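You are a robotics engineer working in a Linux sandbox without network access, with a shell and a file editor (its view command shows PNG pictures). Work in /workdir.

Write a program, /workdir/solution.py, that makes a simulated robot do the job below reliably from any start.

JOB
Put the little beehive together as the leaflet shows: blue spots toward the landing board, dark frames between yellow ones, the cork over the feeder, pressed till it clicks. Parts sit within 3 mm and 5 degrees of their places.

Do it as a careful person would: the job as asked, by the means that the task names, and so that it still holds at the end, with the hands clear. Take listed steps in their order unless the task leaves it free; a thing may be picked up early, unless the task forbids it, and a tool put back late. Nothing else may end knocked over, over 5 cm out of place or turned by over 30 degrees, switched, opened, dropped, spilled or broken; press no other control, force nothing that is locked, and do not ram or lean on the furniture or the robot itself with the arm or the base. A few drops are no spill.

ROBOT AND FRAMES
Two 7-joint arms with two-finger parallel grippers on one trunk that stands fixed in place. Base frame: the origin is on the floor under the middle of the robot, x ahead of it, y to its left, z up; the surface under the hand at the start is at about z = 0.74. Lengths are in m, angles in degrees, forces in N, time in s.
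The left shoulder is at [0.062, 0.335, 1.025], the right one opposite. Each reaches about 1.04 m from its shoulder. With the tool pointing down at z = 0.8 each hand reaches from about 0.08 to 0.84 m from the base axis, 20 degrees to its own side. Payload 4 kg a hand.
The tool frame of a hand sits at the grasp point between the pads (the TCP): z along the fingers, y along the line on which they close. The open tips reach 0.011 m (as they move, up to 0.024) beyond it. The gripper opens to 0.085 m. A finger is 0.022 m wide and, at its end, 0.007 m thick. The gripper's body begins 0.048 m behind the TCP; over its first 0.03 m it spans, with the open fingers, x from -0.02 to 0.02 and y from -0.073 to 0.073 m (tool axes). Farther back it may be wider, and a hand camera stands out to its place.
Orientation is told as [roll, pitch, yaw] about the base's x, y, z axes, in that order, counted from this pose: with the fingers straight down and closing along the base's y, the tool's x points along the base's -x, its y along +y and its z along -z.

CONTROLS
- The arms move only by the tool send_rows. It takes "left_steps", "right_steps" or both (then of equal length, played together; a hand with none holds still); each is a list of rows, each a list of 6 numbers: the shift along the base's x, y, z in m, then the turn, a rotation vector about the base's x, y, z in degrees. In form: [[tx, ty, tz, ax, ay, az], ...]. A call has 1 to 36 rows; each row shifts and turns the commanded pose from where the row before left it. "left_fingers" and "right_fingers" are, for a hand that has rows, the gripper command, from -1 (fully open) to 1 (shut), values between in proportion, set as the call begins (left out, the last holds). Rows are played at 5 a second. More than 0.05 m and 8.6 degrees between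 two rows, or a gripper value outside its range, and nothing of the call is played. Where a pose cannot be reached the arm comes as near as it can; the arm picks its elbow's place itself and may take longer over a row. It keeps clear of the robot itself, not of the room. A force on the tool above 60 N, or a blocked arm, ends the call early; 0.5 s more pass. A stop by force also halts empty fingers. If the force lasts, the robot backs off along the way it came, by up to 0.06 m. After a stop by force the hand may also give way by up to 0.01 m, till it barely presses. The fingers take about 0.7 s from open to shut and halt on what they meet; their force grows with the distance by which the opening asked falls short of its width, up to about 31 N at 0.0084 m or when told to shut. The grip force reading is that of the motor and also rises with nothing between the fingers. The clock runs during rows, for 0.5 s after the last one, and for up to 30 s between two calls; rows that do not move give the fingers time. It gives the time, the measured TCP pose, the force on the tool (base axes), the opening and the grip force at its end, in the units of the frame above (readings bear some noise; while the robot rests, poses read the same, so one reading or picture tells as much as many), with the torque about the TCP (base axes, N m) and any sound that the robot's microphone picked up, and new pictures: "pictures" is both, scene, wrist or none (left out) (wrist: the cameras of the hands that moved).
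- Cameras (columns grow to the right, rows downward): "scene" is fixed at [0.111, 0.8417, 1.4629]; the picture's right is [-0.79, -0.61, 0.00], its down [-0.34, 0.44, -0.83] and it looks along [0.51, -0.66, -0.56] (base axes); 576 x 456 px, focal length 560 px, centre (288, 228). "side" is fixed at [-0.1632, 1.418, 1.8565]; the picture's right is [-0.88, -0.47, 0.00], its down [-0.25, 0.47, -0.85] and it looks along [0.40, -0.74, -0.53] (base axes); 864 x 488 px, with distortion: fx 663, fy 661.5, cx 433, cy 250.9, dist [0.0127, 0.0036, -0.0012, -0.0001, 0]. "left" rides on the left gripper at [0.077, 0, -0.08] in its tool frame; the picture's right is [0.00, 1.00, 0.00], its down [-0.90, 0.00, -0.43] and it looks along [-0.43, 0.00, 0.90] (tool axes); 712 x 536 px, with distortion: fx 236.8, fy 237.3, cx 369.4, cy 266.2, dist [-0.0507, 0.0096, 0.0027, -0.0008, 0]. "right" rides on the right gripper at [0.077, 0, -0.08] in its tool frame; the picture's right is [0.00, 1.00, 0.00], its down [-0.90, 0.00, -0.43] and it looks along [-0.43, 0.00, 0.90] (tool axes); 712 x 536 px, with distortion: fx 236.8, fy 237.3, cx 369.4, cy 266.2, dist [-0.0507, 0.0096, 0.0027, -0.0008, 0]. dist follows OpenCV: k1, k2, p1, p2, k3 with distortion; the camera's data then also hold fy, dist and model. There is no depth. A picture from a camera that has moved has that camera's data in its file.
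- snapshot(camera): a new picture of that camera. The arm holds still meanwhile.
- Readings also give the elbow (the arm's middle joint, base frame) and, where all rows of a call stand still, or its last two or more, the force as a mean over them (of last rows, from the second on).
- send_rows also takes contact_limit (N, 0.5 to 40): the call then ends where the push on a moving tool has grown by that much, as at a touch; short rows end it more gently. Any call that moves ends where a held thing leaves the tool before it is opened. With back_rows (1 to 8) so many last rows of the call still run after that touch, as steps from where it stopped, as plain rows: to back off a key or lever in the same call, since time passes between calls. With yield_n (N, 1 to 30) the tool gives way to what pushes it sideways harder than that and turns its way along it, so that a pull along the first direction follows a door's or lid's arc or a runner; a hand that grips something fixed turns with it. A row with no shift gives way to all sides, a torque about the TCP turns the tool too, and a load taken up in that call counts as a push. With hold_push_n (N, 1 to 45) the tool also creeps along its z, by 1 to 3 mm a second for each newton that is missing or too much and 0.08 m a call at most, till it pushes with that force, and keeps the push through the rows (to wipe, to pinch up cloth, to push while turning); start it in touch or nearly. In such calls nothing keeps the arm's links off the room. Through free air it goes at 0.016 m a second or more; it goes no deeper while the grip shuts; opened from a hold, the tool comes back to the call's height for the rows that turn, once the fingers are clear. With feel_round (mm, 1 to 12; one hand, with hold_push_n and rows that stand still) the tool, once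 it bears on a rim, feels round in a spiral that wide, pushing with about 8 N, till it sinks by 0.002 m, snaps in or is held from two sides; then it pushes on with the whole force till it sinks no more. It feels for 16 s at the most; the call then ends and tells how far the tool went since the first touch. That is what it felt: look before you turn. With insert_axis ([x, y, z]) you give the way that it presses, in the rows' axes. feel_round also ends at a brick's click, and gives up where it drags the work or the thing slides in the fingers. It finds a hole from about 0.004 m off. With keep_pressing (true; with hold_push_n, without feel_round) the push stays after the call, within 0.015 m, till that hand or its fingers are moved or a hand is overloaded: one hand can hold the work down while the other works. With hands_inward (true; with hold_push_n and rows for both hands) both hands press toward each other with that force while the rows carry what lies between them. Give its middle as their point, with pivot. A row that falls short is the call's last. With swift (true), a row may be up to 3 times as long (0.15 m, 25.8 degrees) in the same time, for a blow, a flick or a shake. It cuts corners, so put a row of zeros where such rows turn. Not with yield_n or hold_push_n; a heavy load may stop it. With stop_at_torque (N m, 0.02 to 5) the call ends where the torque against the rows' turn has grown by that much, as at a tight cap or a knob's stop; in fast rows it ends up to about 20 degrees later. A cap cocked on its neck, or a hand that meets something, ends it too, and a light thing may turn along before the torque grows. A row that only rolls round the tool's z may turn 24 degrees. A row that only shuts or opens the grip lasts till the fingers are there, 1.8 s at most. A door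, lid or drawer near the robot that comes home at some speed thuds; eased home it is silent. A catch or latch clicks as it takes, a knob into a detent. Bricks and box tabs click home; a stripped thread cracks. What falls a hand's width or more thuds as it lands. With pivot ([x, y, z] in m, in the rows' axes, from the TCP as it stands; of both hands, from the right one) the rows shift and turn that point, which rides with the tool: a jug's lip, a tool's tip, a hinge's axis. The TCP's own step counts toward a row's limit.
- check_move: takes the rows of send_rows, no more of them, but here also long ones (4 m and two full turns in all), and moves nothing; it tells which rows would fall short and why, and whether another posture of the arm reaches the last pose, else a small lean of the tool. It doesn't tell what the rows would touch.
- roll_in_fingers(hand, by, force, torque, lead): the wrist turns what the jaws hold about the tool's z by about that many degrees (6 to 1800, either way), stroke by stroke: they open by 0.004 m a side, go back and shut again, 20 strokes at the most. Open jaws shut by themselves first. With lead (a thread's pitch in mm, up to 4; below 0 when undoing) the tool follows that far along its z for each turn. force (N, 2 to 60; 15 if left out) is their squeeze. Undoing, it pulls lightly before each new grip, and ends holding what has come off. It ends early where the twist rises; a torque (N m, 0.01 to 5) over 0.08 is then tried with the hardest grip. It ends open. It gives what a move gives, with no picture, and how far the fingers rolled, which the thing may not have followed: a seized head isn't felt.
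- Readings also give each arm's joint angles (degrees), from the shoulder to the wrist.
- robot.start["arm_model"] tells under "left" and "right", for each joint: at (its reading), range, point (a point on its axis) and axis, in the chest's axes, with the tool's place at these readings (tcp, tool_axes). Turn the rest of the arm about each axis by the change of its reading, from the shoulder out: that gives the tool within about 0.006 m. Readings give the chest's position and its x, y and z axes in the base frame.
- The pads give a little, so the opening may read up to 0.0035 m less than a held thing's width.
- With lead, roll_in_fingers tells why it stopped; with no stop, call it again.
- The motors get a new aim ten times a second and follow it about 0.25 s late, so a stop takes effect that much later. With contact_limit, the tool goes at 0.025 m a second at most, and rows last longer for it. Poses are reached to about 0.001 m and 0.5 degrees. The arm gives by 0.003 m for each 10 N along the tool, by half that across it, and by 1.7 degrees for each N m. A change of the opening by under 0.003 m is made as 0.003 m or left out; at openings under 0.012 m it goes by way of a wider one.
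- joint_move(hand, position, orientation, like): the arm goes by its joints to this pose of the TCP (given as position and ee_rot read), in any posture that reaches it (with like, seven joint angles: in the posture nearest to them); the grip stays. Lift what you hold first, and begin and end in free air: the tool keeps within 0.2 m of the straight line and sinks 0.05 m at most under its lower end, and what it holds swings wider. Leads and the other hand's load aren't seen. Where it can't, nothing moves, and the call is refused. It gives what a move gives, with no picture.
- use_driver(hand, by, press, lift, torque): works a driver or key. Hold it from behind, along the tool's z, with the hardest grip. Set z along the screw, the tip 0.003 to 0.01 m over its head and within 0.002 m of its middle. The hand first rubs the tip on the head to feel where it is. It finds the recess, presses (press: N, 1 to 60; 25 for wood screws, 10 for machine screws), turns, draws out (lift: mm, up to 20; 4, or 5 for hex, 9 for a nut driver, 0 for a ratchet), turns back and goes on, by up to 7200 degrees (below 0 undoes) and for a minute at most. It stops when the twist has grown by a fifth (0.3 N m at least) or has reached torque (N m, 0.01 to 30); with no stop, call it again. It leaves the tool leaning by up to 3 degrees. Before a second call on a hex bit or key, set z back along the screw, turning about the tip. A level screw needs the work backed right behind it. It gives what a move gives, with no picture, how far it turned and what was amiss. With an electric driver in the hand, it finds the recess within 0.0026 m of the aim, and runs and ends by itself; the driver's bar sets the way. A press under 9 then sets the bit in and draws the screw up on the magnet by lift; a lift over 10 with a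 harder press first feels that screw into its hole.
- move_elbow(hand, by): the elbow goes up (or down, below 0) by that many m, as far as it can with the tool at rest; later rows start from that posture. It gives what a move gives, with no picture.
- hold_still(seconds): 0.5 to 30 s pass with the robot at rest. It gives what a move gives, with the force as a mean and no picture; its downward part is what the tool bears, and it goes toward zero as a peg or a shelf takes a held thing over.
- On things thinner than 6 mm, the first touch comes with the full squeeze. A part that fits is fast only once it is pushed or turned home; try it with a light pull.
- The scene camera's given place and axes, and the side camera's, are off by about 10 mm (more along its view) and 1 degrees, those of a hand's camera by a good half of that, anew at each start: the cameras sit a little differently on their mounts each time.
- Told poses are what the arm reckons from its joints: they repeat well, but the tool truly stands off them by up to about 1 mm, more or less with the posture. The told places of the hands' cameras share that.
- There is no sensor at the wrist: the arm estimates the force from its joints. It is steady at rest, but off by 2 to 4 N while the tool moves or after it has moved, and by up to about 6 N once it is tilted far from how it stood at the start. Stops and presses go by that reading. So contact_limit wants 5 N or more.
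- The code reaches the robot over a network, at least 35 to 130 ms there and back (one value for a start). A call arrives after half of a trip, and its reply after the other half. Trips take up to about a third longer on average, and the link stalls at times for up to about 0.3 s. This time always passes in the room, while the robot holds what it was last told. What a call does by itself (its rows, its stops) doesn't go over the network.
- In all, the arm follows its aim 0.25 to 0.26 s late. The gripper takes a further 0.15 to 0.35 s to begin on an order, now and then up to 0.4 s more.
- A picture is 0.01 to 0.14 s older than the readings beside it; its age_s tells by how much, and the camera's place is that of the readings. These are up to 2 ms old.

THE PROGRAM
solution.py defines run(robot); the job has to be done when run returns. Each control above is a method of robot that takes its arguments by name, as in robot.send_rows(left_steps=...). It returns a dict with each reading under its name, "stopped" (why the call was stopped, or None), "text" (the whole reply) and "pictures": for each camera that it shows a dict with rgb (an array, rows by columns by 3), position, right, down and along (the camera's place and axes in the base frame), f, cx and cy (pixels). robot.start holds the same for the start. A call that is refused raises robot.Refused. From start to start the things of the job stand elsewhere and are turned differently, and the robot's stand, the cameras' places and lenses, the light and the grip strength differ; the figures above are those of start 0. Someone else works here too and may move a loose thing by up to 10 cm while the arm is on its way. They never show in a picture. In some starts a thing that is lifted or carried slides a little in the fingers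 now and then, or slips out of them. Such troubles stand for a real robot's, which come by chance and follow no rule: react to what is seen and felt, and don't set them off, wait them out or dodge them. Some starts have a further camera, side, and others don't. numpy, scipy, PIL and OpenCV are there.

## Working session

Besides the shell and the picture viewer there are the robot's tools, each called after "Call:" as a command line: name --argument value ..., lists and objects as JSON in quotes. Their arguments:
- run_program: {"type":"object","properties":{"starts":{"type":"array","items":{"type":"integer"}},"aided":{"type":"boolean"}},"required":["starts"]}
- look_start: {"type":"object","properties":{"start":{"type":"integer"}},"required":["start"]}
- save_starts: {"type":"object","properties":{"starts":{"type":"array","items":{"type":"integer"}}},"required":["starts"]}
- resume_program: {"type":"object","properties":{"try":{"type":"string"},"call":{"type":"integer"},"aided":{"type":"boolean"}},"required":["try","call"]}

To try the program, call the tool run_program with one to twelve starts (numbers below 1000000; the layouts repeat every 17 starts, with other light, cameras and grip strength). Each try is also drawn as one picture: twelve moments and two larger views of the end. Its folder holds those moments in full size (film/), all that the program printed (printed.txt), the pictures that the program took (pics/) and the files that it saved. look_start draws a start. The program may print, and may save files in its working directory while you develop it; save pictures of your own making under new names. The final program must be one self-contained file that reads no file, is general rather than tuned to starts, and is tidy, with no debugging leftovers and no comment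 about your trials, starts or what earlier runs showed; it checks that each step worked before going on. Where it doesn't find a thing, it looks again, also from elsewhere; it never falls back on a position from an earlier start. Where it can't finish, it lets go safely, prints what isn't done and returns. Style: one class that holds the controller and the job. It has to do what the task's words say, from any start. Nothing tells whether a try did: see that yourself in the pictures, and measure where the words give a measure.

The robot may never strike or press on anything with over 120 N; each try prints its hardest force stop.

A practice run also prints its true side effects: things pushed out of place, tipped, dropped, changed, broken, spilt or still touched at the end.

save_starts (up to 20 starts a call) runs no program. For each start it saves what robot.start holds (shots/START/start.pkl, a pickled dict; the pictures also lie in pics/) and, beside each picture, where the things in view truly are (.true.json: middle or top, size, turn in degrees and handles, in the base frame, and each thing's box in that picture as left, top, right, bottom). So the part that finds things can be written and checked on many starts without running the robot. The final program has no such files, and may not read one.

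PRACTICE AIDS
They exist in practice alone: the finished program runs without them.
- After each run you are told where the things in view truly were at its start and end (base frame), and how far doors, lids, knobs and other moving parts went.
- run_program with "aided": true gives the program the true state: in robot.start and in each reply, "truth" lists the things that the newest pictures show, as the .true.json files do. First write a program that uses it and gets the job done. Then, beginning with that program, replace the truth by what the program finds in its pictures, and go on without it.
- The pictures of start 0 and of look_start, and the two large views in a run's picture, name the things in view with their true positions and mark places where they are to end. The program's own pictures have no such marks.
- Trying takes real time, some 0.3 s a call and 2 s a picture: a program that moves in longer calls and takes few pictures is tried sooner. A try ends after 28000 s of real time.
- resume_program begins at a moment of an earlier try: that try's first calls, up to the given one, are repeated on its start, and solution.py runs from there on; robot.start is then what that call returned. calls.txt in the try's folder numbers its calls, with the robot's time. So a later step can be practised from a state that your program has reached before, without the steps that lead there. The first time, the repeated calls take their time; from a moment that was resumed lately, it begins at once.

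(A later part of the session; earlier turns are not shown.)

```bash
cd /workdir; cat src/a_head.py src/b_vision.py
```

```text
"""Put the little beehive together with two arms and their hand cameras.

The parts are known as sets of blocks and edges. They are found by colour and
measured by their edges, on the table and in the fingers. Poses are 4 x 4
matrices. A hand's frame has its origin at the TCP and, with the fingers
pointing down, the axes of the base.
"""
from functools import cache
from itertools import product
from types import SimpleNamespace as Record

import cv2
import numpy as np
from scipy.ndimage import distance_transform_edt
from scipy.optimize import least_squares
from scipy.spatial import KDTree
from scipy.spatial.transform import Rotation

MM = 0.001
TABLE_HEIGHT = 0.74
HANDS = ('left', 'right')
SHOULDERS = {'left': np.array([0.06, 0.335, 1.025]), 'right': np.array([0.06, -0.335, 1.025])}
UPPER_ARM, FOREARM, WRIST_TO_TCP = 0.4208, 0.3144, 0.3095
FULL_OPENING = 0.085
EASY_JOINTS = np.array([(-60, -20, -1, 42, -50, 35, -100), (65, 80, 1, 125, 50, 95, 100)])
JOINT_LIMITS = np.array([(-90, -45, -2, 20, -100, 15, -155), (80, 100, 2, 142, 100, 113, 155)])
STILL = [0.0] * 6
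MAP_CORNER, MAP_CELL, MAP_SIZE = np.array([0.1, -0.8]), 0.002, (500, 850)

# Middle and tolerance of log(red / green), log(blue / green) and log(brightness),
# all counted from the colour of the table top.
COLOURS = {
    'table': ((0.00, 0.00, -0.15), (0.05, 0.07, 0.60)),
    'wood': ((0.26, -0.13, -0.15), (0.09, 0.09, 0.35)),
    'cream': ((0.19, -0.28, 0.12), (0.07, 0.15, 0.25)),
    'yellow': ((0.28, -0.60, -0.05), (0.10, 0.35, 0.35)),
    'brown': ((0.29, -0.02, -0.65), (0.15, 0.17, 0.60)),
    'green': ((-0.60, -0.28, -0.70), (0.42, 0.25, 1.40)),
    'metal': ((0.07, 0.13, 0.05), (0.06, 0.07, 0.55)),
    'mesh': ((0.03, 0.17, -0.58), (0.07, 0.07, 0.35)),
    'black': ((0.20, -0.10, -2.20), (0.60, 0.60, 1.20)),
}


def pose_of(x=0.0, y=0.0, z=0.0, roll=0.0, pitch=0.0, yaw=0.0):
    pose = np.eye(4)
    pose[:3, :3] = Rotation.from_euler('xyz', [roll, pitch, yaw], degrees=True).as_matrix()
    pose[:3, 3] = x, y, z
    return pose


def numbers_of(pose):
    """x, y, z, roll, pitch and yaw: the reverse of pose_of."""
    return np.r_[pose[:3, 3], Rotation.from_matrix(pose[:3, :3]).as_euler('xyz', degrees=True)]


def nudge(step):
    """The pose for a shift and a rotation vector in radians."""
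    pose = pose_of(*step[:3])
    pose[:3, :3] = Rotation.from_rotvec(step[3:]).as_matrix()
    return pose


def step_of(pose):
    """The reverse of nudge."""
    return np.r_[pose[:3, 3], Rotation.from_matrix(pose[:3, :3]).as_rotvec()]


def nudged(pose, pivot, step):
    """The pose after a step that is told in the frame of the pivot."""
    return pivot @ nudge(step) @ inverse(pivot) @ pose


def yaw_of(pose):
    return np.degrees(np.arctan2(pose[1, 0], pose[0, 0]))


def level(pose, height):
    return pose_of(pose[0, 3], pose[1, 3], height, yaw=yaw_of(pose))


def wrapped(degrees):
    return (degrees + 180) % 360 - 180


def shifted(pose, offset):
    moved = pose.copy()
    moved[:3, 3] += offset
    return moved


def raised(pose, height):
    return shifted(pose, [0, 0, height])


def backed(pose, distance):
    """A hand's pose, drawn back along its fingers."""
    return pose @ pose_of(z=distance)


def tilt(pose):
    return np.degrees(np.arccos(np.clip(pose[2, 2], -1, 1)))


def inverse(pose):
    return np.linalg.inv(pose)


def carry(pose, points):
    """Points of a frame, told in the frame that its pose is given in."""
    return points @ pose[:3, :3].T + pose[:3, 3]


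def apart(one, other):
    """Distance in m and angle in degrees between two poses."""
    turn = Rotation.from_matrix(one[:3, :3].T @ other[:3, :3]).magnitude()
    return np.linalg.norm(one[:3, 3] - other[:3, 3]), np.degrees(turn)


def grid(*axes):
    return np.stack(np.meshgrid(*axes, indexing='ij'), -1).reshape(-1, len(axes))


def inside(points, boxes, margin=0.0):
    """For each point and each box (low and high end on each axis): is it within?"""
    points = points[:, None]
    return ((points > boxes[..., 0] - margin) & (points < boxes[..., 1] + margin)).all(-1)


def hidden(points, eye, boxes):
    """Which points have one of the boxes between them and the eye?"""
    way = eye - points
    way = np.where(abs(way) < 1e-9, 1e-9, way)[:, None]
    low = (boxes[..., 0] + 0.4 * MM - points[:, None]) / way
    high = (boxes[..., 1] - 0.4 * MM - points[:, None]) / way
    enter, leave = np.minimum(low, high).max(-1), np.maximum(low, high).min(-1)
    return ((leave > np.maximum(enter, 0)) & (enter < 1)).any(1)


def shell(boxes, spacing):
    """Points all over the faces of the boxes."""
    found = []
    for box in boxes:
        points = grid(*(np.linspace(low, high, int((high - low) / spacing) + 2) for low, high in box))
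        found.append(points[~inside(points, box[None], -1e-6)[:, 0]])
    return np.concatenate(found)


def outline(x0, x1, y0, y1, z):
    return [(x0, y0, z), (x1, y0, z), (x1, y1, z), (x0, y1, z), (x0, y0, z)]


def skirt(x, y0, y1, z0, z1):
    """The lower and the upright edges of a block."""
    return [outline(-x, x, y0, y1, z0)] + [[(side * x, y, z0), (side * x, y, z1)] for side in (-1, 1) for y in (y0, y1)]


def circle(x, radius, z):
    return [(x + radius * np.cos(a), radius * np.sin(a), z) for a in np.linspace(0, 2 * np.pi, 25)]


def walls(outer_x, outer_y, inner_x, inner_y, z0, z1, colour):
    return [(-outer_x, outer_x, -outer_y, -inner_y, z0, z1, colour),
            (-outer_x, outer_x, inner_y, outer_y, z0, z1, colour),
            (-outer_x, -inner_x, -inner_y, inner_y, z0, z1, colour),
            (inner_x, outer_x, -inner_y, inner_y, z0, z1, colour)]


def traced(lines):
    """Points along chains of corners, and the direction at each."""
    points, tangents = [], []
    for line in lines:
        for start, end in zip(np.array(line) * MM, np.array(line[1:]) * MM):
            length = np.linalg.norm(end - start)
            count = max(1, 20 // len(line), int(length / (3.5 * MM)))
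            points.append(start + np.outer(np.arange(count) + 0.5, end - start) / count)
            tangents += [(end - start) / length] * count
    tangents = np.array(tangents)
    return Record(points=np.concatenate(points), tangents=tangents, lengthwise=abs(tangents[:, 0]) > 0.7)


def shape(blocks, lines, low_lines=(), holds=(), turns=(0,)):
    """A part's model from measures in mm.

    blocks: x0, x1, y0, y1, z0, z1 and the colour from above.
    lines: chains of corners along the sharp edges that show from above.
    low_lines: its other edges.
    holds: x, y, height of the finger tips, yaw, width, opening and cost.
    turns: the yaws that leave it looking the same.
    """
    boxes = np.array([block[:6] for block in blocks], float).reshape(-1, 3, 2) * MM
    spots, colours, weights = [], [], []
    for box, block in zip(boxes, blocks):
        if block[6] is None:
            continue
        counts = np.clip((box[:2, 1] - box[:2, 0]) / (7 * MM), 1, 12).astype(int)
        sides = [low + (high - low) * (np.arange(n) + 0.5) / n for (low, high), n in zip(box, counts)]
        top = grid(*sides, [box[2, 1]])
        top = top[~hidden(top, np.array([0, 0, 100.0]), boxes)]
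        spots.append(top)
        colours += [block[6]] * len(top)
        weights += [1 / np.sqrt(len(top))] * len(top) if len(top) else []
    (x0, y0), (x1, y1) = boxes[:, :2, 0].min(0) - 5 * MM, boxes[:, :2, 1].max(0) + 5 * MM
    rim = grid(np.linspace(x0, x1, 9), np.linspace(y0, y1, 9), [spots[0][0, 2]])
    rim = rim[np.isin(rim[:, 0], (x0, x1)) | np.isin(rim[:, 1], (y0, y1))]
    return Record(boxes=boxes, rim=rim, edges=traced(lines), all_edges=traced([*lines, *low_lines]),
                  spots=np.concatenate(spots), colours=np.array(colours), weights=np.array(weights) / sum(weights),
                  shell=shell(boxes, 12 * MM), middle=(boxes[..., 0].min(0) + boxes[..., 1].max(0)) / 2,
                  holds=holds, turns=turns)


def insert(half, colour, tab_colour, lower, openings=(), marks=()):
    """A thing that hangs by the ends of its top bar; z counts from the bar's underside."""
    thick, wide, depth = lower
    ends = [[(-x, side * y, z), (x, side * y, z)]
            for x, y, z in ((2, 57, 8), (2, 15.9, 22), (2.5, 16.3, 8.5)) for side in (-1, 1)]
    return shape([(-half, half, -57, 57, 0, 8.5, colour), (-4, 4, -16, 16, 8.5, 22, tab_colour),
                  (-thick, thick, -wide, wide, -depth, 0, None)],
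                 [outline(-half, half, -57, 57, 8.5), outline(-3.9, 3.9, -15.7, 15.7, 22), *ends, *openings],
                 [*skirt(half, -57, 57, 0, 8.5), *skirt(3.9, -16, 16, 8.5, 22), *skirt(thick, -wide, wide, -depth, 0), *marks],
                 [(0, 0, 10, 90, 8, 26, 0), (0, 0, 10, 90, 8, 16, 2)], (0, 180))


COMB = [[(x, -40, 0), (x, -40, -62), (x, 40, -62), (x, 40, 0)] for x in (-9, 9)]
SHAPES = {
    'floor': shape(
        [(-111, 111, -70, 70, 14, 27, 'wood'), (-92, 92, -51, 51, 27, 32, 'wood'),
         (-75, 75, -38, 38, 30, 32.5, 'mesh'), (-148, -111, -45, 45, 21, 27, 'cream'),
         (-111, -78, -70, 70, 0, 15, None), (78, 111, -70, 70, 0, 15, None), (-78, 78, 58, 70, 0, 15, None)],
        [outline(-111, 111, -70, 70, 27), outline(-74.8, 74.8, -37.8, 37.8, 32.5),
         [(-111, -45, 27), (-148, -45, 27), (-148, 45, 27), (-111, 45, 27)]],
        holds=[(-5, 0, 33.5, yaw, 30, 30, 0) for yaw in (0, 90)]),
    'slide': shape(
        [(-75, 75, -70, 56, 0, 6.5, 'metal'), (-82, 82, -78, -70, 0, 18, 'wood'),
         (-7, 7, -104, -78, 0, 23.5, 'brown')],
        [[(-75, -64, 6.5), (-75, 48, 6.5)], [(75, -64, 6.5), (75, 48, 6.5)], [(-66, 56, 6.5), (66, 56, 6.5)],
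         outline(-81.8, 81.8, -77.9, -70.2, 17.8), outline(-6.5, 6.5, -103.5, -78.5, 23.5)],
        skirt(81.8, -77.9, -70.2, 0, 17.8),
        [(0, -92.5, 4, 90, 14, 36, 0)]),
    'body': shape(
        walls(105, 64, 93, 58, 0, 103, 'cream')
        + [(-93, 93, -58, -52, 0, 74, None), (-93, 93, 52, 58, 0, 74, None)],
        [outline(-104.9, 104.9, -63.9, 63.9, 103), outline(-93.1, 93.1, -58.1, 58.1, 103)],
        skirt(105, -64, 64, 0, 103),
        [(0, y, 85, 0, 6, 30, 0) for y in (-61, 61)] + [(x, 0, 74, 90, 12, 36, 1) for x in (-99, 99)]),
    'rack': shape(
        walls(148, 64, 136, 52, 0, 76, 'wood'),
        [outline(-147.8, 147.8, -63.9, 63.9, 76), outline(-136.1, 136.1, -52.2, 52.2, 76)], turns=(0, 180)),
    'feeder': insert(16, 'green', 'green', (15, 49.5, 66), [outline(-13, 13, y, y + 27.6, 8.5) for y in (18, -45.6)]),
    'excluder': insert(5, 'metal', 'metal', (2, 50.5, 66)),
    'honey frame': insert(10, 'yellow', 'wood', (9.5, 46, 68), marks=COMB),
    'brood frame': insert(10, 'brown', 'wood', (9.5, 46, 68), marks=COMB),
    'cover': shape(
        [(-105, 105, -64, 64, 6, 14, 'wood'), (-92, 92, -57, 57, 0, 6, None),
         (-44, 24, -8, 8, 14, 30, 'brown'), (64, 80, -8, 8, 12, 14.5, 'black')],
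        [outline(-105, 105, -64, 64, 14), circle(72, 12, 14), outline(-44, 23.7, -7.5, 7.5, 30)],
        [*skirt(105, -64, 64, 6, 14), outline(-92, 92, -57, 57, 0), circle(72, 12, 0)],
        [(0, 0, 16, 0, 16, 40, 0), (-10, 0, 16, 90, 68, 85, 3)]),
    'cork': shape(
        [(-13.5, 13.5, -7, 7, 8, 23.3, 'wood'), (-7, 7, -13.5, 13.5, 8, 23.3, 'wood'),
         (-10.5, 10.5, -10.5, 10.5, 8, 23.3, None), (-8, 8, -8, 8, 0, 8, None)],
        [circle(0, 14.8, 23.2), circle(0, 14.9, 8.3)],
        [circle(0, 11, 0)],
        [(0, 0, 11, yaw, 30, 50, 0) for yaw in range(0, 180, 30)], tuple(range(0, 360, 30))),
    'roof': shape(
        [(-113.5, 113.5, -72.5, 72.5, 0, 36, None), (-118, 118, -78, 78, 36, 38, None),
         (-118, 118, -60, 60, 38, 43, 'metal'), (-118, 118, -40, 40, 43, 49, 'metal'),
         (-118, 118, -22, 22, 49, 54.5, None), (-116, 116, -9, 9, 54.5, 75, 'brown')],
        [[(-118, -10, 58), (-118, -78.2, 37.6), (118, -78.2, 37.6), (118, -10, 58)],
         [(-118, 10, 58), (-118, 78.2, 37.6), (118, 78.2, 37.6), (118, 10, 58)],
         outline(-115.4, 115.4, -7.6, 7.6, 75)],
        skirt(113.5, -72.5, 72.5, 0, 36),
        [(0, 0, 61, 0, 18, 42, 0)], (0, 180)),
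}


def tip_depth(gap):
    """How far the finger tips reach beyond the TCP."""
    return 0.024 - 0.013 * ((gap - 0.013) / 0.072) ** 2


def hand_boxes(gap):
    """The gripper at an opening; the last three are the wrist and what it carries."""
    half, tip = gap / 2 / MM, -tip_depth(gap) / MM
    knuckle = 53 + half / 2
    side = [(-11, 11, half, half + 7.5, tip, tip + 14), (-11, 11, half, half + 10, tip + 14, tip + 37),
            (-15, 15, half, half + 22, tip + 27, tip + 50),
            (-20, 20, half, (half + 22 + knuckle) / 2, tip + 40, 50), (-20, 20, 0, knuckle, 40, 80)]
    other_side = [(x0, x1, -y1, -y0, z0, z1) for x0, x1, y0, y1, z0, z1 in side]
    wrist = [(-38, 54, -40, 40, 70, 130), (-46, 46, -46, 46, 130, 300), (-90, -38, -24, 24, 72, 130)]
    return np.array(side + other_side + wrist, float).reshape(-1, 3, 2) * MM


@cache
def hand_shell(gap):
    return shell(hand_boxes(gap), 9 * MM)


def posture(hand, poses):
    """The arm's joint angles for each pose, with the elbow straight above the line from shoulder to wrist."""
    poses = np.reshape(poses, (-1, 4, 4))
    side = 1 if hand == 'left' else -1
    reach = poses[:, :3, 3] + WRIST_TO_TCP * poses[:, :3, 2] - SHOULDERS[hand]
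    heading = np.arctan2(reach[:, 1], reach[:, 0])
    bend = ((reach ** 2).sum(1) - UPPER_ARM ** 2 - FOREARM ** 2) / (2 * UPPER_ARM * FOREARM)
    elbow = np.arccos(np.clip(bend, -1, 1))
    shoulder = (np.arctan2(np.hypot(reach[:, 0], reach[:, 1]), reach[:, 2])
                - np.arctan2(FOREARM * np.sin(elbow), UPPER_ARM + FOREARM * np.cos(elbow)))
    forearm = Rotation.from_euler('ZY', np.c_[heading, shoulder + elbow]).inv().as_matrix()
    wrist = forearm @ poses[:, :3, :3] * [1, -1, -1]
    return np.degrees(np.c_[-side * heading, shoulder, 0 * heading, elbow,
                            side * np.arctan2(wrist[:, 1, 2], wrist[:, 0, 2]), np.arccos(wrist[:, 2, 2]),
                            side * np.arctan2(wrist[:, 2, 1], -wrist[:, 2, 0])])


def strain(hand, poses):
    """0 for poses that the arm takes with ease, more near its limits and infinite beyond them."""
    joints = posture(hand, poses)
    over = np.maximum((EASY_JOINTS[0] - joints) / (EASY_JOINTS[0] - JOINT_LIMITS[0]),
                      (joints - EASY_JOINTS[1]) / (JOINT_LIMITS[1] - EASY_JOINTS[1])).clip(0)
    return np.where(over.max(1) < 1, 6 * (over ** 2).sum(1), np.inf)


def between(start, end, stride):
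    """Poses from one set of six numbers to another, at most a stride apart and easing in and out."""
    change = end - start
    count = int(np.ceil(max(np.linalg.norm(change[:3]) / stride, np.linalg.norm(change[3:]) / (180 * stride))))
    shares = np.r_[(np.arange(count) + 0.5) / max(count, 1), 1] if count > 1 else [1]
    return [pose_of(*(start + share * change)) for share in shares]


def cells(points):
    """Row and column in the map of the table."""
    found = np.round((points[..., :2] - MAP_CORNER) / MAP_CELL).astype(int).clip(0, np.array(MAP_SIZE) - 1)
< truncated lines 335-582 >
...ght, colour] = np.where(within.reshape(layer.shape), layer, np.float32(0.3))
        rows, columns = len(xs) - 2 * border, len(ys) - 2 * border
        scores = np.zeros((len(yaws), rows, columns), np.float32)
        for score, yaw in zip(scores, yaws):
            corners = np.round(carry(pose_of(yaw=yaw), spots)[:, :2] / cell).astype(int) + border
            for (i, j), height, colour, weight in zip(corners, spots[:, 2], colours, weights):
                score += weight * layers[height, colour][i:i + rows, j:j + columns]
        guesses = []
        while len(guesses) < 4 and scores.max() > 0.3:
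            k, i, j = np.unravel_index(scores.argmax(), scores.shape)
            guesses.append(pose_of(xs[i + border], ys[j + border], around[2], yaw=yaws[k]))
            similar = abs(wrapped((yaws - yaws[k]) * len(model.turns))) <= 15 * len(model.turns)
            scores[similar, max(i - 3, 0):i + 4, max(j - 3, 0):j + 4] = 0
        return guesses

    # Edges

    def edge_profiles(self, picture, name, pose, pivot, doubt, reach):
        """The picture's contrast across those edges of a part that can be seen, up to reach pixels to each side."""
        edges = shape_of(name).all_edges if doubt.askew else shape_of(name).edges
        points = carry(pose, edges.points)
        seen = self.in_view(picture, points, {**self.poses, name: pose})
        if seen.sum() < 8:
            return None
        points = points[seen]
        pixels = project(picture, points)[0]
        slopes = np.stack([project(picture, points + step)[0] - pixels for step in np.eye(3) * 1e-4], -1) / 1e-4
        along = np.einsum('nij,nj->ni', slopes, edges.tangents[seen] @ pose[:3, :3].T)
        along /= np.linalg.norm(along, axis=1, keepdims=True)
        across = np.c_[along[:, 1], -along[:, 0]]
        slopes = np.einsum('ni,nij->nj', across, slopes)
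        levers = np.c_[slopes @ pivot[:3, :3], np.cross(points - pivot[:3, 3], slopes) @ pivot[:3, :3]]
        offsets = np.arange(-2 * reach - 3, 2 * reach + 4) / 2
        line = pixels[:, None] + offsets[:, None] * across[:, None]
        strip = sum(sample(picture.image, line + side * along[:, None]) for side in (-1.5, -0.5, 0.5, 1.5)) / 4
        contrast = np.linalg.norm(strip[:, 2:] - strip[:, :-2], axis=2) / np.exp(self.table_tints[picture.hand][2])
        peaks = (contrast[:, 1:-1] >= contrast[:, :-2]) & (contrast[:, 1:-1] > contrast[:, 2:])
        return Record(seen=seen, lengthwise=edges.lengthwise[seen], pixels=pixels, levers=levers, contrast=contrast,
                      offsets=offsets[2:-2], strength=peaks * np.clip(contrast[:, 1:-1] / 0.15 - 0.15, 0, 1))

    def vote(self, picture, name, pose, pivot, doubt):
        """The steps, within a doubt, after which most edges of a part meet edges of the picture."""
        probe = self.edge_profiles(picture, name, pose, pivot, doubt, 1)
        if probe is None:
            return []
        effect = probe.levers * doubt.moves
        sizes = np.percentile(abs(effect), 75, axis=0)
        counts = np.minimum(np.ceil(sizes / 1.2), 9).astype(int)
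        tries = grid(*(np.arange(-count, count + 1) / max(count, 1) for count in counts))
        reach = int(min(abs(effect).sum(1).max(), 60)) + 1
        strength = self.edge_profiles(picture, name, pose, pivot, doubt, reach).strength
        blur = max(1.2, 1.1 * (sizes / np.maximum(counts, 1)).max())
        support = cv2.GaussianBlur(strength, (2 * int(3 * blur) + 1, 1), blur) * np.sqrt(2 * np.pi) * blur
        thinned = np.arange(0, len(effect), 1 + len(effect) // 200)
        shifts = (tries @ effect[thinned].T).astype(np.float32)
        columns = np.clip((2 * (shifts + reach) + 1.5).astype(int), 0, support.shape[1] - 1)
        scores = np.minimum(support, 1)[thinned, columns].mean(1) - 0.01 * (tries ** 2).sum(1)
        steps = []
        for _ in range(doubt.starts):
            steps.append(tries[scores.argmax()] * doubt.moves)
            scores[((shifts - shifts[scores.argmax()]) ** 2).mean(1) < blur ** 2] = -1
        return steps

    def edge_matches(self, picture, name, pose, pivot, doubt, reach):
        """The nearest edge of the picture for each edge point: how far off it is, and whether there is one."""
        edges = self.edge_profiles(picture, name, pose, pivot, doubt, reach)
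        if edges is not None:
            score = edges.strength * np.exp(-(edges.offsets / reach) ** 2)
            best = score.argmax(1)
            before, peak, after = (edges.contrast[np.arange(len(score)), best + k] for k in range(3))
            edges.errors = edges.offsets[best] + 0.25 * (before - after) / np.minimum(before - 2 * peak + after, -1e-6)
            edges.found = score.max(1) > 0.02
        return edges

    def refine(self, pictures, name, start, pivot, doubt):
        """Fit a part's edges to the nearest ones of some pictures, and grade from 0 to 1 how well they meet."""
        total, pose = np.zeros(6), start
        for reach in (3, 2, 2):
            views = [self.edge_matches(picture, name, pose, pivot, doubt, reach) for picture in pictures]
            if not any(views):
                return Record(pose=start, grade=0.0, seen=0.0, met=0.0)
            seen, lengthwise, found, errors, levers = (np.concatenate([getattr(view, key) for view in views if view])
                                                       for key in ('seen', 'lengthwise', 'found', 'errors', 'levers'))
            step = np.zeros(6)
            for _ in range(4):
                weights = found / (1 + ((errors - levers @ step) / (0.25 * reach)) ** 2)
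                knowledge = levers.T @ (levers * weights[:, None]) + np.diag(doubt.slack ** -2)
                step = np.linalg.solve(knowledge, levers.T @ (weights * errors) - total / doubt.slack ** 2)
            total += step
            pose = nudged(start, pivot, total)
        met = found & (abs(errors - levers @ step) < np.maximum(0.8, 0.5 * MM * np.linalg.norm(levers[:, :3], axis=1)))
        weakest = min(met[group].mean() if group.sum() >= 3 else 0 for group in (lengthwise, ~lengthwise))
        return Record(pose=pose, grade=(weakest + met.mean()) / 2, seen=seen.mean(), met=met.mean(),
                      covariance=inverse(knowledge))

    def measure(self, picture, name, guess, doubt, pivot=None):
        """The best fit of a part near a guess. The doubt is told in the frame of the pivot, or else of the part."""
        pivot = guess if pivot is None else pivot
        steps = [np.zeros(6)] + self.vote(picture, name, guess, pivot, doubt)
        fits = [self.refine([picture], name, nudged(guess, pivot, step), pivot, doubt) for step in steps]
        return max(fits, key=lambda fit: fit.grade - np.dot(apart(fit.pose, guess), (0.01 / MM, 0.015)) / 2)

    def compare(self, pictures, name, guess, doubt):
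        """The fit of a part near a guess that suits all the pictures best."""
        starts = [guess] + [self.measure(picture, name, guess, doubt).pose for picture in pictures]
        return max((self.refine(pictures, name, start, start, doubt) for start in starts), key=lambda fit: fit.grade)

    def search(self, picture, name, around, radii, doubt):
        """Measurements of a part at its likeliest places in a region, the best first."""
        fits = [self.measure(picture, name, guess, doubt) for guess in self.colour_guesses(picture, name, around, radii)]
        for fit in fits:
            fit.grade *= min(1, self.colour_match(picture, name, fit.pose) / 0.6)
        twins = [pose for other, pose in self.poses.items() if other != name and shape_of(other) is shape_of(name)]
        found = []
        for fit in sorted(fits, key=lambda fit: -fit.grade * fit.seen ** 0.3):
            if fit.grade > 0.6 and fit.seen > 0.35 and all(apart(fit.pose, twin)[0] > 0.02 for twin in twins):
                found.append(fit)
                twins.append(fit.pose)
        return found

    # The survey

    def survey_pictures(self, hand, offset):
        """Take pictures of a hand's half of the table from several sides."""
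        side = 1 if hand == 'left' else -1
        pictures = []
        for x, y, z, pitch, twist in SURVEY_VIEWS:
            heading = np.degrees(np.arctan2(side * y - SHOULDERS[hand][1], x - SHOULDERS[hand][0]))
            self.go(hand, shifted(pose_of(x, side * y, z, 0, pitch, heading + 180 + twist), offset), FULL_OPENING)
            pictures.append(self.photograph(hand))
        return pictures

    def agree(self, name, fits, height):
        """Set a part's pose to that of its measurements which the others bear out best, if any do."""
        def support(fit):
            offs = [apart(fit.pose, nearest_turn(name, other.pose, fit.pose)) for other in fits]
            return [(other.grade - 0.6) * other.seen / (1 + distance / (4 * MM) + angle / 3)
                    for other, (distance, angle) in zip(fits, offs) if distance < 0.03 and angle < 8]

        fits = [fit for fit in fits if fit.grade > 0.6 and fit.seen > 0.35]
        best = max(fits, key=lambda fit: sum(support(fit)), default=None)
        if best and len(support(best)) >= 2:
            self.poses[name] = level(best.pose, height)

    def find(self, pictures, names, around, radii, doubt):
        for name in names:
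            if name not in self.poses:
                fits = [fit for picture in pictures for fit in self.search(picture, name, around, radii, doubt)[:2]]
                self.agree(name, fits, around[2])

    def calibrate(self, pictures):
        """Find how the cameras truly sit on the hands, from parts seen from several sides."""
        names = [name for name in self.poses if name != 'cork' and name not in INSERTS]
        sightings = []
        for picture in pictures:
            for number, name in enumerate(names):
                fit = self.measure(picture, name, self.poses[name], UNSURE)
                if fit.grade > 0.7 and fit.seen > 0.4:
                    covariance = fit.covariance + np.diag(spread(0.3, 0.3, 0.3, 0.08, 0.08, 0.08) ** 2)
                    sightings.append((picture, number, inverse(picture.eye) @ fit.pose,
                                      inverse(np.linalg.cholesky(covariance))))

        def unpack(values):
            mounts = {hand: self.mounts[hand] @ nudge(values[6 * k:6 * k + 6]) for k, hand in enumerate(HANDS)}
            steps = values[13:].reshape(-1, 3)
            return mounts, [self.poses[name] @ nudge([x, y, values[12], 0, 0, turn])
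                            for name, (x, y, turn) in zip(names, steps)]

        def misfit(values):
            mounts, poses = unpack(values)
            errors = [weight @ step_of(inverse(poses[number]) @ picture.at @ mounts[picture.hand] @ seen)
                      for picture, number, seen, weight in sightings]
            table_error = (self.table + values[12] - TABLE_HEIGHT) / (0.3 * MM)
            return np.r_[np.ravel(errors), values[:12] / np.tile(spread(10, 10, 10, 1, 1, 1), 2), table_error]

        values = least_squares(misfit, np.zeros(13 + 3 * len(names)), loss='soft_l1', x_scale=MM).x
        values = least_squares(misfit, values, loss='cauchy', f_scale=1.5, x_scale=MM).x
        self.mounts, poses = unpack(values)
        self.poses.update(zip(names, poses))
        self.table += values[12]
        for picture in pictures:
            picture.eye = picture.at @ self.mounts[picture.hand]

    def blue_end(self, picture, pose):
        """Above 0 where a picture shows the body's blue spots at the front of this pose, below 0 at its back."""
        evidence = 0
        for sign, turned in ((1, pose), (-1, pose @ pose_of(yaw=180))):
            points = carry(turned, BLUE_SPOTS)
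            seen = self.in_view(picture, points, {**self.poses, 'body': turned})
            pixels = project(picture, points)[0]
            tall = np.linalg.norm(project(picture, points + [0, 0, 0.012])[0] - pixels, axis=1) > 2.5
            found = sample(picture.tints, pixels[None])[0] - self.table_tints[picture.hand]
            evidence += sign * np.clip(3 * (found[:, 1] - found[:, 0]), -1, 1)[seen & tall].sum()
        return evidence

    def map_table(self, pictures):
        """Mark where the bare table top was seen, or a part stands on it."""
        points = grid(*(corner + MAP_CELL * np.arange(size) for corner, size in zip(MAP_CORNER, MAP_SIZE)), [self.table])
        votes = np.zeros(MAP_SIZE)
        for picture in pictures:
            pixels, within = project(picture, points)
            alike = sample(self.likeness(picture, 'table'), pixels.reshape(*MAP_SIZE, 2))
            votes += within.reshape(MAP_SIZE) & (alike > 0.6)
        known = ((votes >= 2) | (self.part_heights(self.poses) > 0)).astype(np.uint8)
        for operation, size in ((cv2.MORPH_OPEN, 3), (cv2.MORPH_CLOSE, 21)):
            known = cv2.morphologyEx(known, operation, np.ones((size, size), np.uint8))
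        patches = cv2.connectedComponents(known)[1]
        self.bare_table = patches == patches[cells(self.poses['floor'][:3, 3])]

    def study(self, pictures):
        """Find the parts and calibrate the cameras. Returns the names of what is missing."""
        middle, radii = np.array([0.58, 0.05, self.table]), (0.34, 0.7)
        self.find(pictures, LOOSE_PARTS[:-1], middle, radii, UNSURE)
        if 'floor' not in self.poses:
            return ['floor']
        self.calibrate(pictures)
        self.calibrate(pictures)
        middle[2] = self.table
        self.find(pictures, ['feeder'], middle + [0, 0, RAIL_HEIGHT], radii, SOUGHT)
        if 'feeder' in self.poses:
            self.find(pictures, INSERTS, self.poses['feeder'][:3, 3], (0.22, 0.22), SOUGHT)
        if 'rack' not in self.poses and all(name in self.poses for name in INSERTS):
            rack = self.poses['feeder'] @ pose_of(z=-RAIL_HEIGHT)
            rack[:2, 3] = np.mean([self.poses[name][:2, 3] for name in INSERTS], axis=0)
            self.rack_places = [self.poses[name] for name in INSERTS]
            self.agree('rack', [self.measure(picture, 'rack', rack, RESTING) for picture in pictures], self.table)
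        self.find(pictures, LOOSE_PARTS, middle, radii, SOUGHT)
        if 'body' in self.poses:
            evidence = sum(self.blue_end(picture, self.poses['body']) for picture in pictures)
            self.poses['body'] = self.poses['body'] @ pose_of(yaw=180 * (evidence < 0))
            if abs(evidence) < 1.5:
                del self.poses['body']
        self.map_table(pictures)
        return [name for name in ('rack',) + LOOSE_PARTS + INSERTS if name not in self.poses]

    def survey(self):
        for hand in HANDS:
            self.park(hand, afresh=True)
        for offset in SURVEY_OFFSETS:
            missing = self.study(self.survey_pictures('right', offset) + self.survey_pictures('left', offset))
            if not missing:
                return
        raise Trouble('not found: ' + ', '.join(missing))
```

```bash
cd /workdir; sed -n 330,360p src/a_head.py; sed -n 1,232p src/b_vision.py
```

```text
def cells(points):
    """Row and column in the map of the table."""
    found = np.round((points[..., :2] - MAP_CORNER) / MAP_CELL).astype(int).clip(0, np.array(MAP_SIZE) - 1)
    return found[..., 0], found[..., 1]


def project(picture, points):
    """Pixels of points given in the base frame, and which of them are in the picture."""
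    local = (points - picture.eye[:3, 3]) @ picture.eye[:3, :3]
    x, y = local[:, :2].T / np.maximum(local[:, 2], MM)
    lens = picture.lens
    k1, k2, p1, p2 = lens['dist'][:4]
    square = np.minimum(x * x + y * y, 6)
    scale = 1 + k1 * square + k2 * square ** 2
    u = lens['f'] * (x * scale + 2 * p1 * x * y + p2 * (square + 2 * x * x)) + lens['cx']
    v = lens['fy'] * (y * scale + p1 * (square + 2 * y * y) + 2 * p2 * x * y) + lens['cy']
    rows, columns = lens['rgb'].shape[:2]
    within = (local[:, 2] > 0.02) & (square < 3.6) & (u > 6) & (u < columns - 7) & (v > 6) & (v < rows - 7)
    return np.c_[u, v], within


def sample(image, pixels):
    pixels = pixels.astype(np.float32)
    return cv2.remap(image, pixels[..., 0], pixels[..., 1], cv2.INTER_LINEAR)


def tints(rgb):
    """log(red / green), log(blue / green) and log(brightness) of each pixel."""
    red, green, blue = np.log(cv2.GaussianBlur(rgb.astype(np.float32), (0, 0), 0.7) + 4).transpose(2, 0, 1)
    return np.dstack([red - green, blue - green, green])


def shape_of(name):
    return SHAPES[name.rstrip(' 12')]


def nearest_turn(name, pose, other):
    """Of the poses in which a part looks the same, the one nearest to another."""
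    turns = (0, 180) if name == 'body' else shape_of(name).turns
    return min((pose @ pose_of(yaw=turn) for turn in turns), key=lambda turned: apart(turned, other)[1])


def spread(*values):
    """Three lengths in mm and three angles in degrees, as m and radians."""
    return np.r_[np.array(values[:3]) * MM, np.radians(values[3:])]


def doubt_of(moves, slack, starts=1, askew=False):
    """How far a part may be off: the moves that are tried through, and what is left to the fit.

    starts: how many of the best moves are followed up.
    askew: whether it may lie any way up.
    """
    return Record(moves=spread(*moves), slack=spread(*slack), starts=starts, askew=askew)


RESTING = doubt_of((7, 7, 0, 0, 0, 4), (5, 5, 0.3, 0.05, 0.05, 3), 3)
SOUGHT = doubt_of((13, 13, 0, 0, 0, 5), (5, 5, 0.3, 0.05, 0.05, 3))
UNSURE = doubt_of((14, 14, 8, 0, 0, 5), (8, 8, 6, 1.5, 1.5, 4))
SEATED = doubt_of((6, 6, 5, 0, 0, 3), (5, 5, 4, 1.5, 1.5, 3), 4)
TAKEN = doubt_of((1, 1, 2, 0, 0, 0), (1, 1, 2, 0.3, 0.3, 0.3))
SLID = doubt_of((0, 0, 10, 0, 0, 0), (0.3, 0.2, 3, 0.1, 0.1, 0.1), 4)
SWUNG = doubt_of((0, 0, 10, 0, 12, 0), (0.7, 0.2, 3, 0.2, 1.5, 0.2), 12)
FALLEN = doubt_of((0,) * 6, (5, 5, 5, 6, 6, 6), askew=True)

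LOOSE_PARTS = ('floor', 'roof', 'slide', 'body', 'cover', 'cork')
INSERTS = ('feeder', 'excluder', 'honey frame 1', 'honey frame 2', 'brood frame 1', 'brood frame 2')
SMALL_PARTS = ('cork', *INSERTS)
HIDING_PARTS = ('body', 'cover', 'roof')
RAIL_HEIGHT = 76 * MM
BLUE_SPOTS = np.array([(-105, 0, 48), (-72, 64, 48), (-72, -64, 48)]) * MM

# Views over each hand's half of the table: x, y outward from the middle, z, pitch and turn of the wrist.
SURVEY_VIEWS = ((0.48, 0.30, 1.00, -15, -100), (0.52, 0.12, 1.00, 20, -100), (0.54, 0.22, 1.05, 15, 0),
                (0.48, 0.12, 0.98, -15, 100), (0.52, 0.32, 1.00, 20, 100))
SURVEY_OFFSETS = ((0, 0, 0), (-0.05, 0, -0.03), (0, -0.05, -0.02), (0, 0.05, 0), (-0.03, 0, 0.02))

# The leaflet: each part, what it goes on or into, its place there, and from where it comes in (mm).
STEPS = [Record(name=name, base=base, place=pose_of(*np.array(place) * MM), entry=np.array(entry) * MM)
         for name, base, place, entry in (
             ('slide', 'floor', (0, 0, 5), (0, -134, 2.5)),
             ('body', 'floor', (0, 0, 27), (0, 0, 14)),
             ('feeder', 'body', (72, 0, 74), (0, 0, 104)),
             ('excluder', 'body', (44.5, 0, 74), (0, 0, 104)),
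             ('honey frame 1', 'body', (-74, 0, 74), (0, 0, 106)),
             ('honey frame 2', 'body', (22, 0, 74), (0, 0, 106)),
             ('brood frame 1', 'body', (-42, 0, 74), (0, 0, 106)),
             ('brood frame 2', 'body', (-10, 0, 74), (0, 0, 106)),
             ('cover', 'body', (0, 0, 97), (0, 0, 14)),
             ('cork', 'cover', (72, 0, 6.3), (0, 0, 18)),
             ('roof', 'cover', (0, 0, -2), (0, 0, 42)))]
# Where a lost part is looked for: how far from where it was last, and in which direction.
SEARCH_SPOTS = [(0, 0), *product((0.15,), range(0, 360, 60)), *product((0.33,), range(0, 360, 40))]
LEANS = (0, -14, 14, -27, 27, -40, 40)
BERTH = 12 * MM
HOVER = 35 * MM
PLAY = 7 * MM
MOST_TROUBLES = 8
# Where a part that catches on its way down is tried next.
SIDESTEPS = [pose_of(x * MM, y * MM) for x, y in (
    (0, 1.2), (0, -1.2), (1.5, 0), (-1.5, 0), (0, 2.4), (0, -2.4), (2, 1.5), (-2, -1.5), (2, -1.5), (-2, 1.5),
    (0, 3.6), (0, -3.6), (3.5, 0), (-3.5, 0))]


@cache
def grips_of(name):
    """The ways to hold an upright part, each with the hand's pose in the part's frame."""
    model, grips = shape_of(name), []
    for (x, y, tip, yaw, width, opening, cost), flip, lean in product(model.holds, (0, 180), LEANS):
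        at = pose_of(x * MM, y * MM, (tip + 11 * abs(np.sin(np.radians(lean)))) * MM, 0, lean, yaw + flip)
        at = backed(at, tip_depth(width * MM))
        if not inside(carry(at, hand_shell(width * MM + PLAY)), model.boxes, 0.5 * MM).any():
            grips.append(Record(at=at, width=width * MM, opening=opening * MM, cost=cost + (lean / 22) ** 2))
    return grips


def lean_cost(pose):
    return (tilt(pose) / 33) ** 2


def spare_grips(name, pose, table):
    """The ways to hold a part that lies askew: across one or two of its blocks, from any side that is up."""
    model, grips = shape_of(name), []
    skin = shell(model.boxes, 2 * MM)
    spans = [(box, across) for box in model.boxes for across in range(3)]
    if name in INSERTS:
        spans.append((np.array([*model.boxes[2, :2], (model.boxes[2, 2, 0], model.boxes[0, 2, 1])]), 2))
    for (box, across), angle in product(spans, range(0, 360, 15)):
        width = np.ptp(box[across])
        opening = min(width + 14 * MM, FULL_OPENING)
        frame = pose_of(*box.mean(1)) @ (pose_of(yaw=90), np.eye(4), pose_of(roll=90))[across] @ pose_of(pitch=angle)
        if not 3 * MM < width < FULL_OPENING - 6 * MM or tilt(pose @ frame) > 62:
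            continue
        x, y, z = carry(inverse(frame), skin).T
        touched = inside(skin, box[None], 1e-6)[:, 0] & (y > width / 2 - 1e-6)
        for along in np.linspace(x[touched].min(), x[touched].max(), 13):
            between_pads = abs(x - along) < 11 * MM
            top = z[touched & between_pads].max()
            corners = carry(pose @ frame, grid(along + np.array([-11, 11]) * MM, np.array([-0.5, 0.5]) * (opening + 15 * MM), [0]))
            lowest = max(z[between_pads & (abs(y) > width / 2 + MM)].max(initial=-1) + MM,
                         (table + 0.7 * MM - corners[:, 2].min()) / (pose @ frame)[2, 2])
            for tip in {max(lowest, top - depth * MM) for depth in (8, 14, 25)}:
                area = (touched & between_pads & (z > tip)).sum()
                at = frame @ pose_of(along, 0, tip + tip_depth(width))
                if area >= 10 and not inside(carry(inverse(at), skin[::5]), hand_boxes(width + 4 * MM)[:-3], 0.5 * MM).any():
                    cost = 40 / area + np.linalg.norm(at[:3, 3] - model.middle) / 0.05
                    grips += [Record(at=at @ pose_of(yaw=flip), width=width, cost=cost, opening=opening) for flip in (0, 180)]
    return grips


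class Trouble(Exception):
    """A step went wrong. If a part is named, it is no longer known how that lies."""

    def __init__(self, message, part=None):
        super().__init__(message)
        self.part = part


class HiveBuilder:
    """The controller and the job."""

    def __init__(self, robot):
        self.robot = robot
        self.reading = robot.start
        self.table = TABLE_HEIGHT
        self.bare_table = np.ones(MAP_SIZE, bool)
        self.poses = {}
        self.hive = ['floor']
        self.load = None
        self.strays = []
        self.rumours = {}
        self.random = np.random.default_rng(0)
        self.heard = ''
        self.rack_places = []
        self.aims = {hand: self.hand_pose(hand) for hand in HANDS}
        self.mounts, self.table_tints = {}, {}
        for hand in HANDS:
            lens = robot.start['pictures'][hand]
            eye = pose_of(*lens['position'])
            eye[:3, :3] = Rotation.from_matrix(np.array([lens['right'], lens['down'], lens['along']]).T).as_matrix()
            self.mounts[hand] = inverse(self.hand_pose(hand)) @ eye
            self.table_tints[hand] = self.table_tint(self.picture_from(hand, lens))

    # Pictures

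    def picture_from(self, hand, lens):
        at = self.hand_pose(hand)
        return Record(hand=hand, at=at, eye=at @ self.mounts[hand], gap=self.gap(hand), lens=lens, colours={},
                      image=cv2.GaussianBlur(lens['rgb'].astype(np.float32), (0, 0), 0.6), tints=tints(lens['rgb']))

    def photograph(self, hand):
        return self.picture_from(hand, self.robot.snapshot(camera=hand)['pictures'][hand])

    def in_view(self, picture, points, poses):
        """Which points are in the picture, with neither the gripper nor one of the given parts in front?"""
        seen = project(picture, points)[1]
        screens = [(picture.at, hand_boxes(picture.gap)[:-3] + [-2 * MM, 2 * MM])]
        for pose, boxes in screens + [(pose, shape_of(name).boxes) for name, pose in poses.items()]:
            back = inverse(pose)
            seen[seen] = ~hidden(carry(back, points[seen]), carry(back, picture.eye[:3, 3]), boxes)
        return seen

    def table_tint(self, picture):
        """The commonest colour on the table in front of the robot."""
        points = grid(np.arange(0.35, 0.85, 0.005), np.arange(-0.4, 0.5, 0.005), [self.table])
        pixels = project(picture, points[self.in_view(picture, points, {})])[0]
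        found = sample(picture.tints, pixels[None])[0]
        found = found[(found[:, 2] > np.percentile(found[:, 2], 25)) & (found[:, 0] < 0.1)]
        tries = found[::max(1, len(found) // 300)]
        alike = (abs(found[None] - tries[:, None]) < [0.03, 0.04, 0.25]).all(-1)
        return np.median(found[alike[alike.sum(1).argmax()]], axis=0)

    def likeness(self, picture, colour):
        """From 0 to 1, how well each pixel fits a colour."""
        if colour not in picture.colours:
            middle, tolerance = COLOURS[colour]
            off = (((picture.tints - self.table_tints[picture.hand] - middle) / tolerance) ** 2).sum(-1)
            picture.colours[colour] = (1 / (1 + (off / 1.6) ** 3)).astype(np.float32)
        return picture.colours[colour]

    def colour_match(self, picture, name, pose):
        model = shape_of(name)
        points = carry(pose, model.spots)
        seen = self.in_view(picture, points, {**self.poses, name: pose})
        if not seen.any():
            return 0.0
        pixels = np.round(project(picture, points[seen])[0]).astype(int)
        fits = [self.likeness(picture, colour)[v, u] for colour, (u, v) in zip(model.colours[seen], pixels)]
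        return np.average(fits, weights=model.weights[seen])

    def colour_guesses(self, picture, name, around, radii):
        """The likeliest upright poses of a part in a region, by the colours of its top faces."""
        model, cell = shape_of(name), 3.5 * MM
        yaws = np.arange(0, 360 // len(model.turns), 5)
        spots = np.r_[model.spots, model.rim]
        colours = [*model.colours] + [model.colours[0]] * len(model.rim)
        weights = np.r_[model.weights, [-0.4 / len(model.rim)] * len(model.rim)].astype(np.float32)
        border = int(np.hypot(*spots[:, :2].T).max() / cell) + 2
        xs, ys = (middle + cell * np.arange(-int(radius / cell) - border, int(radius / cell) + border + 1)
                  for middle, radius in zip(around, radii))
        covered = np.zeros(picture.image.shape[:2], np.uint8)
        for box in hand_boxes(picture.gap)[:-3]:
            pixels, within = project(picture, carry(picture.at, shell(box[None], 0.01)))
            if within.any():
                cv2.fillConvexPoly(covered, cv2.convexHull(pixels[within].astype(np.int32)), 1)
        layers = {}
        for height, colour in set(zip(spots[:, 2], colours)):
            pixels, within = project(picture, grid(xs, ys, [around[2] + height]))
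            layer = sample(np.where(covered, np.float32(0.3), self.likeness(picture, colour)),
                           pixels.reshape(len(xs), len(ys), 2))
            layers[height, colour] = np.where(within.reshape(layer.shape), layer, np.float32(0.3))
        rows, columns = len(xs) - 2 * border, len(ys) - 2 * border
        scores = np.zeros((len(yaws), rows, columns), np.float32)
        for score, yaw in zip(scores, yaws):
            corners = np.round(carry(pose_of(yaw=yaw), spots)[:, :2] / cell).astype(int) + border
            for (i, j), height, colour, weight in zip(corners, spots[:, 2], colours, weights):
```

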